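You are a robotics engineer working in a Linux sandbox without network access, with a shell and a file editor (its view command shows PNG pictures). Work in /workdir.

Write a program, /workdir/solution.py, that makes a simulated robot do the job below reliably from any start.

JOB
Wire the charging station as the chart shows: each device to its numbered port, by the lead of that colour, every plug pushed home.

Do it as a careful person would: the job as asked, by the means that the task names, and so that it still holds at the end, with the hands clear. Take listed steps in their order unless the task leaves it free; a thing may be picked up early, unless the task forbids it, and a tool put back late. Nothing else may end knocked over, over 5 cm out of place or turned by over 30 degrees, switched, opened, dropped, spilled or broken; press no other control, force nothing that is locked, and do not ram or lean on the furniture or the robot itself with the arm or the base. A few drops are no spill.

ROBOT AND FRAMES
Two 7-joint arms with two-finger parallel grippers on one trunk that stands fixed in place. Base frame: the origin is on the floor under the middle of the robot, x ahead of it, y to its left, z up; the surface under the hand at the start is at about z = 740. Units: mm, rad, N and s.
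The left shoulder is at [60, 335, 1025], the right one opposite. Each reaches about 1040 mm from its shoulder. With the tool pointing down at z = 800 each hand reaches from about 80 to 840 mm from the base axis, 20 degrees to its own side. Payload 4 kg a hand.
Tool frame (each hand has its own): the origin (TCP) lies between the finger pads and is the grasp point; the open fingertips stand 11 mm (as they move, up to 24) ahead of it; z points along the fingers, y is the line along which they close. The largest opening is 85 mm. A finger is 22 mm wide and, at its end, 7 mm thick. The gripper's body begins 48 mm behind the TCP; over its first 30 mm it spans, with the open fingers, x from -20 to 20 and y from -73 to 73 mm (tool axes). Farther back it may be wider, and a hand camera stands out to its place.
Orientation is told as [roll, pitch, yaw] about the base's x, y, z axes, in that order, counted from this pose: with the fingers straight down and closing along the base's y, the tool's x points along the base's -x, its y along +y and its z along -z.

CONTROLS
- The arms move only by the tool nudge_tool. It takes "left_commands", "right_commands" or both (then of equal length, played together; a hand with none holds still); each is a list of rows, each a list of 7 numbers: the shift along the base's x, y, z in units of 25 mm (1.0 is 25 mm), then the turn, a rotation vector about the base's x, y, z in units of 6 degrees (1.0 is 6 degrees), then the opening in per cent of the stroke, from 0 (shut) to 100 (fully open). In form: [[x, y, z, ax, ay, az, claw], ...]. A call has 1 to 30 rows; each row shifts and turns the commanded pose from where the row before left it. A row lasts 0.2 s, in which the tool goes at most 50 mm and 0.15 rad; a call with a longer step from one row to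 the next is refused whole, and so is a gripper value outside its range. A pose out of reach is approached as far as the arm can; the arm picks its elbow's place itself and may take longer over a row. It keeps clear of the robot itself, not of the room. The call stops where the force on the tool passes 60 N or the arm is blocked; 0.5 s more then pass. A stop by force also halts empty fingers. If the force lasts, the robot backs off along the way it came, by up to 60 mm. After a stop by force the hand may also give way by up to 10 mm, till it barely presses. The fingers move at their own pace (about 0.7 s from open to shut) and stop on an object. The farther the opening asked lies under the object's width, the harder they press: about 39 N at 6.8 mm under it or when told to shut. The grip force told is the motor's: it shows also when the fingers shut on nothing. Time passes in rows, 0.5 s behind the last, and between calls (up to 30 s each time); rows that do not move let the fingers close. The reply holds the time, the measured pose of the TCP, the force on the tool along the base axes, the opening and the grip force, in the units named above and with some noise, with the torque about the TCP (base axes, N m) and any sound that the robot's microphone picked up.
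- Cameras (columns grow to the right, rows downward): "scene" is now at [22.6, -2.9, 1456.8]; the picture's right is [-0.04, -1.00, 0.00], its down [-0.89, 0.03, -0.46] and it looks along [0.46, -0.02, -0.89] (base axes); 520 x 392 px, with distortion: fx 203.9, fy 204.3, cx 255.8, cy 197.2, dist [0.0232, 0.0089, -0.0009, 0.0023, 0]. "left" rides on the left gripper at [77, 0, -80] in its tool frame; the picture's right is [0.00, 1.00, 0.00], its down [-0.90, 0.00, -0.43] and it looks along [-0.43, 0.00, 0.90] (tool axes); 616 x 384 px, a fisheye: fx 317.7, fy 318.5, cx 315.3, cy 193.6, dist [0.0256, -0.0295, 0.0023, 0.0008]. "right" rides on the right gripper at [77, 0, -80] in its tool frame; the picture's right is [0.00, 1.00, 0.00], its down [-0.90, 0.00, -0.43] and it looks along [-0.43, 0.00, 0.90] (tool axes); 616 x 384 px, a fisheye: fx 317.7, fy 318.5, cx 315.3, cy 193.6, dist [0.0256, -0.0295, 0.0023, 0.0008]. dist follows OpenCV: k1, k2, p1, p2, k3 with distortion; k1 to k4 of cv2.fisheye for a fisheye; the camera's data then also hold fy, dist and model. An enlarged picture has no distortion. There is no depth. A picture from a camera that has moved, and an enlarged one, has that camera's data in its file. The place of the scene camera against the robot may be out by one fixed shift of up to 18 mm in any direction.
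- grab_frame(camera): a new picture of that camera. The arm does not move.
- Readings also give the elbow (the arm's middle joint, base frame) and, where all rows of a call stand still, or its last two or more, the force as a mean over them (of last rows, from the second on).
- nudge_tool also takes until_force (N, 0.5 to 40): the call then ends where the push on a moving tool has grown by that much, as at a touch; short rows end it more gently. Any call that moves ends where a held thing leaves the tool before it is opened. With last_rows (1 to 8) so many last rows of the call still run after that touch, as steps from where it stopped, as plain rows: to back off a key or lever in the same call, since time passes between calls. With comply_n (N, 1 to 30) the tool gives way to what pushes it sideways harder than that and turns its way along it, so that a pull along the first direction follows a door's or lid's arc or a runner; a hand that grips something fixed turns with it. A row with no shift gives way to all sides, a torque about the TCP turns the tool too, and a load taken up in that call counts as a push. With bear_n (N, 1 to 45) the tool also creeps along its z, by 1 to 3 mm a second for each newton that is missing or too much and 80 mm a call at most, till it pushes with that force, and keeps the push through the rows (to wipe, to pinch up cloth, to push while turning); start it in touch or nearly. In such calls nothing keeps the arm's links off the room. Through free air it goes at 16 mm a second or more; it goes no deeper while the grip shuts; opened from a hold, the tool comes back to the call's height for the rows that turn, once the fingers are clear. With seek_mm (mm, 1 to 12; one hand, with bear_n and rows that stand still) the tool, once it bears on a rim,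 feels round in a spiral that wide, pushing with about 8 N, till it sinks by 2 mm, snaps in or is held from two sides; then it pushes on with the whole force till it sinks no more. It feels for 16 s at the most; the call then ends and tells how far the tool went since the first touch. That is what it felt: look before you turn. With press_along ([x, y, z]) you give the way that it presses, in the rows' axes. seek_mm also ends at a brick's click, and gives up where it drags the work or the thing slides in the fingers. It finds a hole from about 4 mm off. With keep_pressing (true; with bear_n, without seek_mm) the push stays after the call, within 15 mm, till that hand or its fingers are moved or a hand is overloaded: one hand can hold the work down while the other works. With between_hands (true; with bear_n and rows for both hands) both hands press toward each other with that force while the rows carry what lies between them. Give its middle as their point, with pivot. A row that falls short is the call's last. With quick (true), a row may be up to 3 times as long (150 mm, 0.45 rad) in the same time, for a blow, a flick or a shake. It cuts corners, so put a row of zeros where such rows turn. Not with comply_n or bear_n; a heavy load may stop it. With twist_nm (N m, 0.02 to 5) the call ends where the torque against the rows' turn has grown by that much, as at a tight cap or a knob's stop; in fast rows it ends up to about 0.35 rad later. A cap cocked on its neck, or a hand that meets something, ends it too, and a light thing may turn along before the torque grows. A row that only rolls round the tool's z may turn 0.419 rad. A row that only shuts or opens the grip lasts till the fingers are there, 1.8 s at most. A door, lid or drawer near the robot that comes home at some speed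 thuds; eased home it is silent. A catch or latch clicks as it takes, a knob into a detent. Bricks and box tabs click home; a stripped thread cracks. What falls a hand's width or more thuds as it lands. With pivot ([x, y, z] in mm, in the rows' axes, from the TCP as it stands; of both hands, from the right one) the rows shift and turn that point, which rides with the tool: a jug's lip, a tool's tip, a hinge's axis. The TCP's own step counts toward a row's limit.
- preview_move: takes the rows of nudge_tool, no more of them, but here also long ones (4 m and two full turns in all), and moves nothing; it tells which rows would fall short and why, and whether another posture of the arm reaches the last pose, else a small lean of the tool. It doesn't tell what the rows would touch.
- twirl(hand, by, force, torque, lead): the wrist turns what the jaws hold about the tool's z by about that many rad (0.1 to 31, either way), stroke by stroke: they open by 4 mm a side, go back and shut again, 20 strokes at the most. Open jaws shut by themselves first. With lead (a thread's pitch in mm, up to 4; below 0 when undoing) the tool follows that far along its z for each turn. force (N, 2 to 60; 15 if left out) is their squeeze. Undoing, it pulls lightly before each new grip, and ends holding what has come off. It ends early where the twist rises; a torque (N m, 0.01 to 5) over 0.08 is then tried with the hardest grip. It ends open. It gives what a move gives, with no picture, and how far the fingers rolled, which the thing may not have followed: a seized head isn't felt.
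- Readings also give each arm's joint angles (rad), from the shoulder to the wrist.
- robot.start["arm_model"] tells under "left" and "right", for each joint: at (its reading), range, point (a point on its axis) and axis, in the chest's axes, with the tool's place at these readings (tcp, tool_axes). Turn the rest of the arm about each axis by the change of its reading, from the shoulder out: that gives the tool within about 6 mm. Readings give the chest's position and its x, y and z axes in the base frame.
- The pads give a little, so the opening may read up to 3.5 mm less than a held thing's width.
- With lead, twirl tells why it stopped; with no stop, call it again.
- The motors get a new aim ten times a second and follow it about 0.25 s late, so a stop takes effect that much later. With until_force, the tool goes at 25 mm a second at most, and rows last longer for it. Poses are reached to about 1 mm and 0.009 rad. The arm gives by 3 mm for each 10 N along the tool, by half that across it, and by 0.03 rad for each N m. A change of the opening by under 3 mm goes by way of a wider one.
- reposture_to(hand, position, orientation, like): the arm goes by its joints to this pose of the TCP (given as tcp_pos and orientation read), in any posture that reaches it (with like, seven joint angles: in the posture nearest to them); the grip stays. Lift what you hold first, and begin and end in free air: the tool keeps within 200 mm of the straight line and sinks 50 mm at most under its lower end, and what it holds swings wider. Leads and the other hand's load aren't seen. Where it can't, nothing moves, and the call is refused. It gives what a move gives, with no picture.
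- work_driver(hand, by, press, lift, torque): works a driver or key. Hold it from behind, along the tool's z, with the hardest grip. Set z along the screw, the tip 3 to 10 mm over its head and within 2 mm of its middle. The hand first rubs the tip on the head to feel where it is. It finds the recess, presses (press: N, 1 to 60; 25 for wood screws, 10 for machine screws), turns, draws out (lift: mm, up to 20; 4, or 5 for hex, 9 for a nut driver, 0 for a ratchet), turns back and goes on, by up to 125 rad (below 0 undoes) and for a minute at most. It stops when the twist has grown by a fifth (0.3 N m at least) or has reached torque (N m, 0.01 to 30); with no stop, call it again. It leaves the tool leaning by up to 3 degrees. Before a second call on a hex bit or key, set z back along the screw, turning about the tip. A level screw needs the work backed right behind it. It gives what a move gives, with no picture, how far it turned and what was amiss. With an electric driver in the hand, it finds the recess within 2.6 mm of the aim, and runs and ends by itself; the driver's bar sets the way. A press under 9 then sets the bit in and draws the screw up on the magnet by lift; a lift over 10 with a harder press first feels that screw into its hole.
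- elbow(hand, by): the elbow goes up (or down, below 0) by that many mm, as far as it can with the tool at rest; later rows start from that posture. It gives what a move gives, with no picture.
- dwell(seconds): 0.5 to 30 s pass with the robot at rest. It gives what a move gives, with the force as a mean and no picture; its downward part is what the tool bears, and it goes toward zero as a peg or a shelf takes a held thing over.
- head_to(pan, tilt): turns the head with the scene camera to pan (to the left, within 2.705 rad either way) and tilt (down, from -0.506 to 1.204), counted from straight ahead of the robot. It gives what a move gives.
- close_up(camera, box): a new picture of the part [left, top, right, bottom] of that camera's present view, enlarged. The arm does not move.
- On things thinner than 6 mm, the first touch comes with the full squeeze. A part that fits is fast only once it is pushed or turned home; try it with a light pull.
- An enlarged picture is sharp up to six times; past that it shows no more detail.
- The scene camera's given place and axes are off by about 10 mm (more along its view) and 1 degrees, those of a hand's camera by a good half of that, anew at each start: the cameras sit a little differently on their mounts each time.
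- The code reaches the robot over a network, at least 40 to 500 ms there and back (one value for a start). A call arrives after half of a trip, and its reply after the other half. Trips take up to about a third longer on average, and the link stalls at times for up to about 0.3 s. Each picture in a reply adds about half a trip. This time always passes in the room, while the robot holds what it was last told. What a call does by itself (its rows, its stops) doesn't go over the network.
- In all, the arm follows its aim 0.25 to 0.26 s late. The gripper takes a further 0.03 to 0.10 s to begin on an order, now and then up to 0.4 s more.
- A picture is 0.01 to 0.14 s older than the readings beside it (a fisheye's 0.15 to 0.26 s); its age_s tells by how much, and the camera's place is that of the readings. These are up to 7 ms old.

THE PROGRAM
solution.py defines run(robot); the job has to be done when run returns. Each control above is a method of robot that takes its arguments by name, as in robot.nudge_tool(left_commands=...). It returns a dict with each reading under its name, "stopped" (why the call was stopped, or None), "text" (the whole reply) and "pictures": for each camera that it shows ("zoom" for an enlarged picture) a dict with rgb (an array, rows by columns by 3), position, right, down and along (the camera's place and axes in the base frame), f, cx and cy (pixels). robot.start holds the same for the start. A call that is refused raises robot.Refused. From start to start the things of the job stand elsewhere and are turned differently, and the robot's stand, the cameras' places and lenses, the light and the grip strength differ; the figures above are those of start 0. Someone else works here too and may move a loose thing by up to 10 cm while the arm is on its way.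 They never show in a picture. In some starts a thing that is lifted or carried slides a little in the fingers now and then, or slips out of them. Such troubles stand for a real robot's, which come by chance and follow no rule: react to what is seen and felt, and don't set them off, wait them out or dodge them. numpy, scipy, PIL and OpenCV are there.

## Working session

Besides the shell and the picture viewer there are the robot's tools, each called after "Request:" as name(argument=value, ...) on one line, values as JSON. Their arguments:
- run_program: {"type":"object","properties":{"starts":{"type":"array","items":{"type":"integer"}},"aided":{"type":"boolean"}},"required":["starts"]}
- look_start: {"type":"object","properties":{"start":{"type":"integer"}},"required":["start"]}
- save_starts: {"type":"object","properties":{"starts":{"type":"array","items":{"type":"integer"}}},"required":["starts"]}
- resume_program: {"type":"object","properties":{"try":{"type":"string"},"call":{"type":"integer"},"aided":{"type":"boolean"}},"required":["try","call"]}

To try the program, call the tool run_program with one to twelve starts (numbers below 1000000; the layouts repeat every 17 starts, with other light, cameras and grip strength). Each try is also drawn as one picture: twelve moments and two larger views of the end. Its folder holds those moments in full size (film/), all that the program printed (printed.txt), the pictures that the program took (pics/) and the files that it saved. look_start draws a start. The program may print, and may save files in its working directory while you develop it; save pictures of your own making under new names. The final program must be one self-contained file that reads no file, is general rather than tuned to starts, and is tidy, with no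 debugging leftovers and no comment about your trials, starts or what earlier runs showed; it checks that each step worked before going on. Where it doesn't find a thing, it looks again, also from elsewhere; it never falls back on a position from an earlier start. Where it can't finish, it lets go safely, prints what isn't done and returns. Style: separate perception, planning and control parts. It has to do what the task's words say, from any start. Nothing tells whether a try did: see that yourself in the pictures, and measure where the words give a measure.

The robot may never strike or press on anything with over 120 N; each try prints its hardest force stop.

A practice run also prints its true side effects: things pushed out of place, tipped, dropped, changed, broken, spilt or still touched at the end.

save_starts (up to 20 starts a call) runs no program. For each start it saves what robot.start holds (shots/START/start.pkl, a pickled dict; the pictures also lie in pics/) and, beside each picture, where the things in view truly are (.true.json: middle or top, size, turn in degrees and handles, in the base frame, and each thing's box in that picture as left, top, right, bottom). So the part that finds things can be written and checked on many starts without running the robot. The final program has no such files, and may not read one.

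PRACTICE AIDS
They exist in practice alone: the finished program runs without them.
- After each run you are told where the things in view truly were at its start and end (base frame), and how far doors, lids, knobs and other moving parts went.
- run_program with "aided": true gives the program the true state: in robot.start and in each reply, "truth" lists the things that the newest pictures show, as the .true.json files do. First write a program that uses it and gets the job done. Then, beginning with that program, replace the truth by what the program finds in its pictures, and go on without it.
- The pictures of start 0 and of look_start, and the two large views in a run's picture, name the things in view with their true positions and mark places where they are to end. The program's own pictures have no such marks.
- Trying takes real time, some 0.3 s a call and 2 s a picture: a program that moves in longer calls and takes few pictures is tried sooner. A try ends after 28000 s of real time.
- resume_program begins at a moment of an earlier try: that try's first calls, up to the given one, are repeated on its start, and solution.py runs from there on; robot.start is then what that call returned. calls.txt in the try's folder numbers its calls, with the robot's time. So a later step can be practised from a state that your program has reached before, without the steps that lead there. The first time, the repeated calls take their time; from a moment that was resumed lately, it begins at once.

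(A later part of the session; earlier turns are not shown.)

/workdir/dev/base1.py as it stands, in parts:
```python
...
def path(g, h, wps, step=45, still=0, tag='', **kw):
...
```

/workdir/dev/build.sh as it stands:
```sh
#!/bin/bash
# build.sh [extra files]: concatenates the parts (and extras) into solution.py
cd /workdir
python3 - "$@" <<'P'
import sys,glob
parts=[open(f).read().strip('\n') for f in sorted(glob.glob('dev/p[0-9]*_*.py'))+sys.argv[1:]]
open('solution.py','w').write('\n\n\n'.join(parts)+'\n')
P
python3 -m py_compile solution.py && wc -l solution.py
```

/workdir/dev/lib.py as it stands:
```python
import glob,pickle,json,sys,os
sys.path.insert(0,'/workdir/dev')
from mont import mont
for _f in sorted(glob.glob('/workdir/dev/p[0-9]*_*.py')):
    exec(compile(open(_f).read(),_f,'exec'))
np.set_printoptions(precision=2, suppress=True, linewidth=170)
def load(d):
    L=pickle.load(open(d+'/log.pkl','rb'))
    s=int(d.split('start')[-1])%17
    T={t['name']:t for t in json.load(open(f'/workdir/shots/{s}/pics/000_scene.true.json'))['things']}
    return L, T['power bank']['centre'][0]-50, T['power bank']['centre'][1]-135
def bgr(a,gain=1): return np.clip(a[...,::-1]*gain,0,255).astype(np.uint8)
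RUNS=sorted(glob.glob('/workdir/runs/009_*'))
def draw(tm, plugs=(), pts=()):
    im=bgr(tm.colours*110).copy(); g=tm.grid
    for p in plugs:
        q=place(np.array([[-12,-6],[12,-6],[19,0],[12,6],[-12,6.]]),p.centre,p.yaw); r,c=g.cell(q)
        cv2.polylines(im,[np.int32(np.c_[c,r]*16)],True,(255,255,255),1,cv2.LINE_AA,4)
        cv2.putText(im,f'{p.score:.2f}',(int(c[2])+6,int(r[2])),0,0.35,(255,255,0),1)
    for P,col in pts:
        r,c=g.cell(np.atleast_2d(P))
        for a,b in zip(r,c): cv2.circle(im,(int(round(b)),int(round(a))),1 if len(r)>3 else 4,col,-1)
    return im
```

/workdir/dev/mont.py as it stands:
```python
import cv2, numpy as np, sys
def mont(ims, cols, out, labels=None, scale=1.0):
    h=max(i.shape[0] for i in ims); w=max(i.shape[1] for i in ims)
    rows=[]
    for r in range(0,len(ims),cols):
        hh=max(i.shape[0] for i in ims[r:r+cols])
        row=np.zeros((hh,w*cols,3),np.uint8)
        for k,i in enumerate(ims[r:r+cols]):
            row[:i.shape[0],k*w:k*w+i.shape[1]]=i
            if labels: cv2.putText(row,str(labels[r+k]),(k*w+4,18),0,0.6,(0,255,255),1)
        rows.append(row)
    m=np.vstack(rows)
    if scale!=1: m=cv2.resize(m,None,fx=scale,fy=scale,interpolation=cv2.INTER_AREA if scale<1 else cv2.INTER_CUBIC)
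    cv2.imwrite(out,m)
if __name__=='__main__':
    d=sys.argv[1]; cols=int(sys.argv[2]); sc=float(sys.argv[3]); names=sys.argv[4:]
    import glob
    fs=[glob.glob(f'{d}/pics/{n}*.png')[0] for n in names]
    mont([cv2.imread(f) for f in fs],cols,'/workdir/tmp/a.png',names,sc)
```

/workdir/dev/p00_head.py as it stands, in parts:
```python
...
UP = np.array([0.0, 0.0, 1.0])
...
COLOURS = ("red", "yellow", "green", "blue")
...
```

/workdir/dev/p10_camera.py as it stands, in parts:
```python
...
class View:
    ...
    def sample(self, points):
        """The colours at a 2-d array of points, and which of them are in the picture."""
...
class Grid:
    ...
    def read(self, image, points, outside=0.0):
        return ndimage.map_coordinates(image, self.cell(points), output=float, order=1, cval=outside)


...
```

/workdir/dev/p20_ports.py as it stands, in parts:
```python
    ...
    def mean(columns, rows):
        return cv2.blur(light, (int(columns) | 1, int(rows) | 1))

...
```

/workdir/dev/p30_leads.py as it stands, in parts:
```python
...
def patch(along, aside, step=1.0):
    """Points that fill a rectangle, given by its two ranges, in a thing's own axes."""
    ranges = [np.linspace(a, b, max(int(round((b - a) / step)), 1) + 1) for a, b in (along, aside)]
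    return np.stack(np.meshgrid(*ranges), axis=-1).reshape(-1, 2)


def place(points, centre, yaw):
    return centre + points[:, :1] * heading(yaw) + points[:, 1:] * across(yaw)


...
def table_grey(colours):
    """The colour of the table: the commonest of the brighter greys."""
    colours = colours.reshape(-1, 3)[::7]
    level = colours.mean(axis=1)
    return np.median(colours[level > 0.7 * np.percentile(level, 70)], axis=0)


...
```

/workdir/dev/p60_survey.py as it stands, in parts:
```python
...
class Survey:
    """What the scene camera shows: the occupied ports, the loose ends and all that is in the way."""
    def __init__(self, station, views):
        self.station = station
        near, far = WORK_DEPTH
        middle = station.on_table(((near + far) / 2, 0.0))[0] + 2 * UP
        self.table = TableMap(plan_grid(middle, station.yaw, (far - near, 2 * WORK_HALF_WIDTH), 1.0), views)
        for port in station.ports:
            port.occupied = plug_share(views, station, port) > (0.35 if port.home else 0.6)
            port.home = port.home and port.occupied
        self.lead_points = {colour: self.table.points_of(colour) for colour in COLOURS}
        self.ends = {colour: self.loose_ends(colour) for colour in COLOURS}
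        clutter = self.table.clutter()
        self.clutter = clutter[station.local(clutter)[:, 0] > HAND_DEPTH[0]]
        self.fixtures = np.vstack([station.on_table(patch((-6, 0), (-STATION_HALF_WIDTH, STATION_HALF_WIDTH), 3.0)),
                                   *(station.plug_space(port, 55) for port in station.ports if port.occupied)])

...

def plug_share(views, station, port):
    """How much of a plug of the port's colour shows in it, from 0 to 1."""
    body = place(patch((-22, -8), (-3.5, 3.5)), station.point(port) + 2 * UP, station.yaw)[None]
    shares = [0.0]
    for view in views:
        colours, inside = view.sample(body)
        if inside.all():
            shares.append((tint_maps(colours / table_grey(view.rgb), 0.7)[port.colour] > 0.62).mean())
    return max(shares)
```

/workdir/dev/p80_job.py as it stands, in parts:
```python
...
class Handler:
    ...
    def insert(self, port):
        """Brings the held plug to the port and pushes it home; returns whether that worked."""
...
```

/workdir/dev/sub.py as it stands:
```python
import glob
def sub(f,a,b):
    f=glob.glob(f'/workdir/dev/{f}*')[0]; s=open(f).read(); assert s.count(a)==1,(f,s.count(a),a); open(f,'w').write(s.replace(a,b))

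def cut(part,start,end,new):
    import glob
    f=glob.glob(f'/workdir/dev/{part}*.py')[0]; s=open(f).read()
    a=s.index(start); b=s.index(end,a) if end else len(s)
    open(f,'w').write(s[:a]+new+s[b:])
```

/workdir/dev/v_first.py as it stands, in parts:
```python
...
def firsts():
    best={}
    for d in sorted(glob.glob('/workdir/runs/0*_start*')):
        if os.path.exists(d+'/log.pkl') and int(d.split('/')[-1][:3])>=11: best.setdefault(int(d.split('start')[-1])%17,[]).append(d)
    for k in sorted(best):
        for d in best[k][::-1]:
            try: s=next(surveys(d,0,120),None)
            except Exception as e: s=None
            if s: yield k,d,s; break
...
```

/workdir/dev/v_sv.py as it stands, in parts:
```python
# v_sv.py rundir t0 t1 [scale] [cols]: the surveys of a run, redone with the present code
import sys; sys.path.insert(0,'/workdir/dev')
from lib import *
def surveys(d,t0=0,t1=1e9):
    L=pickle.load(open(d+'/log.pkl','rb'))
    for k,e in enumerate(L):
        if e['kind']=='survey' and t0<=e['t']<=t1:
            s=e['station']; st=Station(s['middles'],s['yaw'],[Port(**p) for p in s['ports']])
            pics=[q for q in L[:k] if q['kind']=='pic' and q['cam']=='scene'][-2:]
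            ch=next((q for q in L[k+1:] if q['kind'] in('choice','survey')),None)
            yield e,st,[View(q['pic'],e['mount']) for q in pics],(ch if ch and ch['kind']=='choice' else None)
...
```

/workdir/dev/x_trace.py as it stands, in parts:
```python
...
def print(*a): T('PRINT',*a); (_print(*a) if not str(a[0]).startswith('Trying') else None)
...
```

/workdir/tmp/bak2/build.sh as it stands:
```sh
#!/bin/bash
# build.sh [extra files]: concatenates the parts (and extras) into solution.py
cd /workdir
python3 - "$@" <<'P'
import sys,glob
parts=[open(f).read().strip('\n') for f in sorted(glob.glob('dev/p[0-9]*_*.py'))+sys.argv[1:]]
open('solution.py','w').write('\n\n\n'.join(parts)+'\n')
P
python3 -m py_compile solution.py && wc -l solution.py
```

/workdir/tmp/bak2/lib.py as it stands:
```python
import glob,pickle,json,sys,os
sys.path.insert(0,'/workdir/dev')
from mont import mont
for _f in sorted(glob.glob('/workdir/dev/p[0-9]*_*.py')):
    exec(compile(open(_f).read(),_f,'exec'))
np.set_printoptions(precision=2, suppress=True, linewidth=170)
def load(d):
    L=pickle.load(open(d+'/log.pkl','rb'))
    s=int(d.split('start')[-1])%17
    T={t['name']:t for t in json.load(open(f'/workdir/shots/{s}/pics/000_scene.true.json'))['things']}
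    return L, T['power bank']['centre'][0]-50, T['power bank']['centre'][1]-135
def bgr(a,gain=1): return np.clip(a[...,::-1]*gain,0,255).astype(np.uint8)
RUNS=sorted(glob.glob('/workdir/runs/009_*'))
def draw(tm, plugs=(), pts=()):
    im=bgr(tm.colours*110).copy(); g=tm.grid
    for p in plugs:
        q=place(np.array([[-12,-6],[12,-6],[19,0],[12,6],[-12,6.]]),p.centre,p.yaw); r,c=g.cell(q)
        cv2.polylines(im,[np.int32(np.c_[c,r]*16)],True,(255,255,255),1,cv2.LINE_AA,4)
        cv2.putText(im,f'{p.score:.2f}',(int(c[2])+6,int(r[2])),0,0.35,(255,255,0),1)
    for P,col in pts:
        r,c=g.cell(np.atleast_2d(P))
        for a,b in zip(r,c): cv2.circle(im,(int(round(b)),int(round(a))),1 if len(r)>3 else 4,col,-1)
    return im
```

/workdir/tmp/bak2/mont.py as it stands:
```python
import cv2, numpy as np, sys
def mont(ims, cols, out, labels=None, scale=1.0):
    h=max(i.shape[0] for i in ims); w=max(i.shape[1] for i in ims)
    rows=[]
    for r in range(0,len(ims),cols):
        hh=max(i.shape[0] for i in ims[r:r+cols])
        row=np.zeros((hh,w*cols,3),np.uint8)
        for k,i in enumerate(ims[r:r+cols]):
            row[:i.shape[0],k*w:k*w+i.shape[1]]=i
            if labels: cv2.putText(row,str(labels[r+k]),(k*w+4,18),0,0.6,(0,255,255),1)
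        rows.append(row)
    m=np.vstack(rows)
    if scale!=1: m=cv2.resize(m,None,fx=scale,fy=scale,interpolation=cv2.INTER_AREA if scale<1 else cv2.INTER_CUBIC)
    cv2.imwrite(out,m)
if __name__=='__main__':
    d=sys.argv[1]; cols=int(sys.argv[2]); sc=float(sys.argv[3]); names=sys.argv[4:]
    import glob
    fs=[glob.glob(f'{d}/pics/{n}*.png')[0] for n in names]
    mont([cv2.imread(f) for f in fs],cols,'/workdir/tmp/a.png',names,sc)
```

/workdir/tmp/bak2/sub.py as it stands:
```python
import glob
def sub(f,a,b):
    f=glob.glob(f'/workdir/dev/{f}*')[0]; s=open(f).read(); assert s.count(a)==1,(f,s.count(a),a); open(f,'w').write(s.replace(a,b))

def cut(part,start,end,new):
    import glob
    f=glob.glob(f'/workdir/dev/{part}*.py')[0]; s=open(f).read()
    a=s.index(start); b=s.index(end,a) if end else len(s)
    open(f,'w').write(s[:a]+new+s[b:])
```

View /workdir/tmp/a.png

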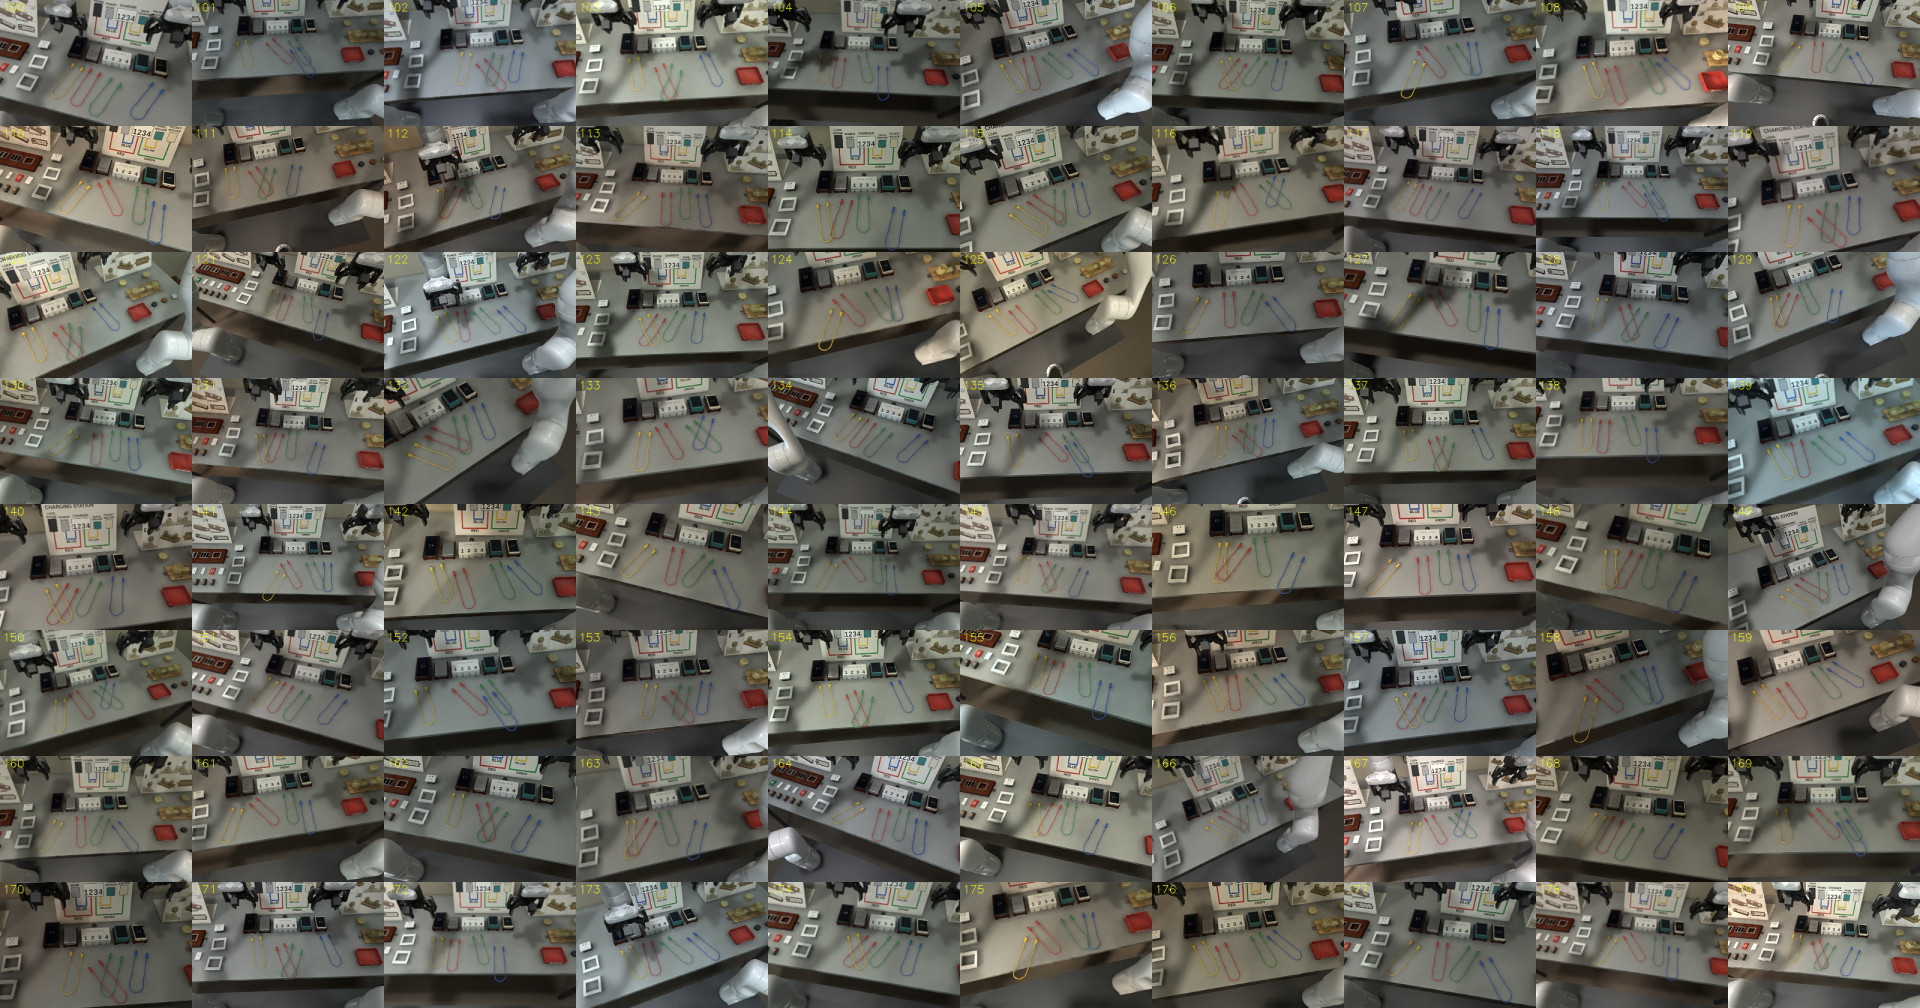

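```bash
cd /workdir; cat > tmp/t.py <<'E'
import sys; sys.path.insert(0,'/workdir/dev')
from lib import *
from v_sv import surveys
from multiprocessing import Pool
def one(d):
    try: e,st,views,ch=next(surveys(d,0,130))
    except Exception: return None
    sv=Survey(st,views); out=[]
    for c in COLOURS:
        for en in sv.ends[c]:
            if en.plug:
                pts=place(patch((-8,8),(-3,3)),en.plug.centre+2*UP,en.plug.yaw)[None]
                v=[v for v in views if v.sample(pts)[1].all()][0]
                out.append((en.plug.score,c,np.median(v.sample(pts)[0][0],axis=0),table_grey(v.rgb),sv.table.grid.read(sv.table.tints[c],pts[0]).mean(),d))
            else: out.append((0,c,0,0,0,d))
    return out
best={}
for d in sorted(glob.glob('runs/0*_start*')):
    if os.path.exists(d+'/log.pkl') and int(d.split('/')[-1][:3])>=11: best[int(d.split('start')[-1])]=d
R=sum((r for r in Pool(4).map(one,list(best.values())) if r),[])
print(len(best),len(R))
for r in sorted(R,key=lambda r:r[0])[:14]: print(round(r[0],2),r[1],r[2],r[3],round(r[4],2),r[5])
for c in COLOURS: print(c,np.percentile([r[4] for r in R if r[1]==c],[0,5,50]))
E
nproc; python tmp/t.py
```

```text
2
45 320
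0.78 yellow [246.62 203.27  63.57] [160. 149. 128.] 0.99 runs/022_start38
0.79 yellow [243.97 196.28  55.31] [160. 149. 128.] 1.0 runs/022_start38
0.8 yellow [252.73 198.59  45.41] [183. 172. 153.] 1.0 runs/024_start55
0.81 yellow [233.39 179.37  36.96] [136. 125. 110.] 1.0 runs/022_start37
0.83 yellow [226.54 172.47  37.  ] [136. 125. 110.] 1.0 runs/022_start37
0.83 yellow [203.24 156.88  38.41] [129. 123. 106.] 1.0 runs/018_start30
0.83 yellow [249.31 195.04  45.06] [183. 172. 153.] 1.0 runs/024_start55
0.84 yellow [204.72 157.11  37.15] [129. 123. 106.] 1.0 runs/018_start30
0.84 yellow [224.49 174.82  42.28] [150. 143. 131.] 1.0 runs/023_start89
0.85 yellow [200.96 152.16  34.85] [129. 120. 106.] 1.0 runs/020_start21
0.85 blue [ 49.88  78.59 128.29] [188. 176. 155.] 0.96 runs/024_start55
0.85 yellow [229.62 187.17  45.1 ] [154. 154. 140.] 1.0 runs/018_start20
0.85 yellow [198.31 149.65  33.88] [129. 120. 106.] 1.0 runs/020_start21
0.85 yellow [221.94 173.09  41.57] [150. 143. 131.] 1.0 runs/023_start89
red [1. 1. 1.]
yellow [0.99 1.   1.  ]
green [1. 1. 1.]
blue [0.96 1.   1.  ]
```

```bash
cd /workdir; cat > tmp/t.py <<'E'
import sys; sys.path.insert(0,'/workdir/dev')
from lib import *
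from v_sv import surveys
ims=[];lab=[]
for e,st,views,ch in surveys('runs/024_start55',0,900):
    sv=Survey(st,views)
    print(e['t'],[table_grey(v.rgb) for v in views],[(c[0],round(en.plug.score,2),round(float(sv.table.grid.read(sv.table.tints[c],place(patch((-8,8),(-3,3)),en.plug.centre+2*UP,en.plug.yaw)).mean()),2)) for c in COLOURS for en in sv.ends[c] if en.plug],[round(plug_share(views,st,p),2) for p in st.ports if p.occupied])
    if int(e['t']) in(68,216,504): ims+=[bgr(v.rgb) for v in views]; lab+=[e['t']]*2
mont(ims,2,'tmp/a.png',lab,0.6)
E
python tmp/t.py
```

```text
68.4 [array([183., 172., 153.]), array([188., 176., 155.])] [('r', np.float64(0.92), 1.0), ('r', np.float64(0.9), 1.0), ('y', np.float64(0.83), 1.0), ('y', np.float64(0.8), 1.0), ('g', np.float64(0.93), 1.0), ('g', np.float64(0.92), 1.0), ('b', np.float64(0.91), 1.0), ('b', np.float64(0.85), 0.96)] []
114.7 [array([181., 171., 152.]), array([187., 175., 154.])] [('r', np.float64(0.92), 1.0), ('r', np.float64(0.9), 1.0), ('y', np.float64(0.83), 1.0), ('y', np.float64(0.8), 1.0), ('g', np.float64(0.9), 1.0), ('b', np.float64(0.91), 1.0), ('b', np.float64(0.85), 0.96)] [np.float64(1.0)]
161.0 [array([183., 172., 154.]), array([189., 176., 156.])] [('r', np.float64(0.91), 1.0), ('r', np.float64(0.9), 1.0), ('y', np.float64(0.83), 1.0), ('y', np.float64(0.8), 1.0), ('b', np.float64(0.91), 1.0), ('b', np.float64(0.66), 0.81)] [np.float64(1.0), np.float64(1.0)]
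216.7 [array([189., 178., 160.]), array([189., 176., 155.])] [('r', np.float64(0.91), 1.0), ('r', np.float64(0.9), 1.0), ('y', np.float64(0.85), 0.99), ('y', np.float64(0.64), 0.84), ('b', np.float64(0.91), 1.0), ('b', np.float64(0.66), 0.82)] [np.float64(1.0), np.float64(1.0)]
262.1 [array([192., 182., 163.]), array([188., 175., 153.])] [('r', np.float64(0.89), 1.0), ('y', np.float64(0.85), 0.98), ('y', np.float64(0.65), 0.86), ('b', np.float64(0.9), 1.0), ('b', np.float64(0.67), 0.83)] [np.float64(1.0), np.float64(1.0), np.float64(1.0)]
311.1 [array([192., 181., 163.]), array([188., 175., 154.])] [('y', np.float64(0.85), 0.99), ('y', np.float64(0.65), 0.84), ('b', np.float64(0.9), 1.0), ('b', np.float64(0.67), 0.83)] [np.float64(1.0), np.float64(1.0), np.float64(1.0), np.float64(1.0)]
361.7 [array([193., 183., 164.]), array([187., 175., 153.])] [('y', np.float64(0.82), 1.0), ('y', np.float64(0.71), 0.89), ('b', np.float64(0.91), 1.0), ('b', np.float64(0.67), 0.84)] [np.float64(1.0), np.float64(1.0), np.float64(1.0), np.float64(1.0)]
407.6 [array([194., 183., 165.]), array([189., 176., 155.])] [('y', np.float64(0.78), 0.98), ('b', np.float64(0.9), 1.0), ('b', np.float64(0.65), 0.81)] [np.float64(1.0), np.float64(1.0), np.float64(0.82), np.float64(1.0), np.float64(1.0)]
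451.4 [array([194., 183., 165.]), array([189., 176., 155.])] [('b', np.float64(0.91), 1.0), ('b', np.float64(0.6), 0.77)] [np.float64(1.0), np.float64(1.0), np.float64(0.82), np.float64(0.85), np.float64(1.0), np.float64(1.0)]
504.2 [array([188., 178., 161.]), array([190., 177., 155.])] [('b', np.float64(0.93), 1.0), ('b', np.float64(0.91), 1.0)] [np.float64(1.0), np.float64(1.0), np.float64(0.8), np.float64(0.82), np.float64(1.0), np.float64(1.0)]
556.1 [array([185., 175., 159.]), array([191., 178., 156.])] [('b', np.float64(0.92), 1.0), ('b', np.float64(0.91), 1.0)] [np.float64(1.0), np.float64(1.0), np.float64(0.79), np.float64(0.85), np.float64(1.0), np.float64(1.0)]
599.3 [array([185., 175., 159.]), array([189., 176., 154.])] [('b', np.float64(0.9), 1.0)] [np.float64(1.0), np.float64(1.0), np.float64(1.0), np.float64(0.79), np.float64(0.85), np.float64(1.0), np.float64(1.0)]
641.7 [array([185., 175., 159.]), array([190., 177., 155.])] [] [np.float64(1.0), np.float64(1.0), np.float64(1.0), np.float64(1.0), np.float64(0.8), np.float64(0.83), np.float64(1.0), np.float64(1.0)]
797.7 [array([185., 175., 158.]), array([190., 177., 155.])] [] [np.float64(1.0), np.float64(1.0), np.float64(1.0), np.float64(1.0), np.float64(0.82), np.float64(0.83), np.float64(1.0), np.float64(1.0)]
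```

View /workdir/tmp/a.png

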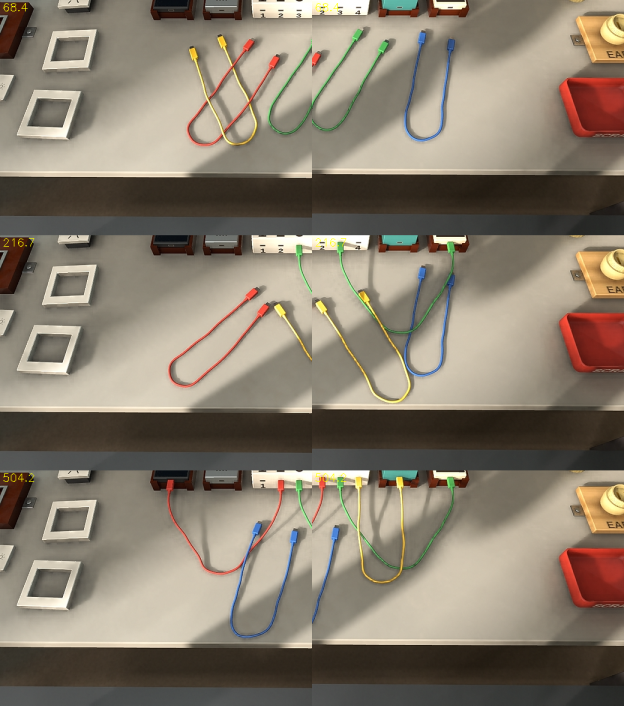

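```bash
cd /workdir; python - <<'E'
import sys; sys.path.insert(0,'dev')
from sub import *
sub('p60','''            port.occupied = plug_share(views, station, port) > (0.35 if port.home else 0.6)
''','''            least = 0.35 if port.home else 0.6
            port.occupied = plug_share(views, station, port, least) > least
''')
sub('p60','''def plug_share(views, station, port):
    """How much of a plug of the port's colour shows in it, from 0 to 1."""''','''def plug_share(views, station, port, least):
    """How much of a plug's place in a port has at least that much of its colour, from 0 to 1."""''')
sub('p60','[port.colour] > 0.62).mean())','[port.colour] > least).mean())')
E
dev/build.sh dev/x_trace.py
```

```text
1934 solution.py
```

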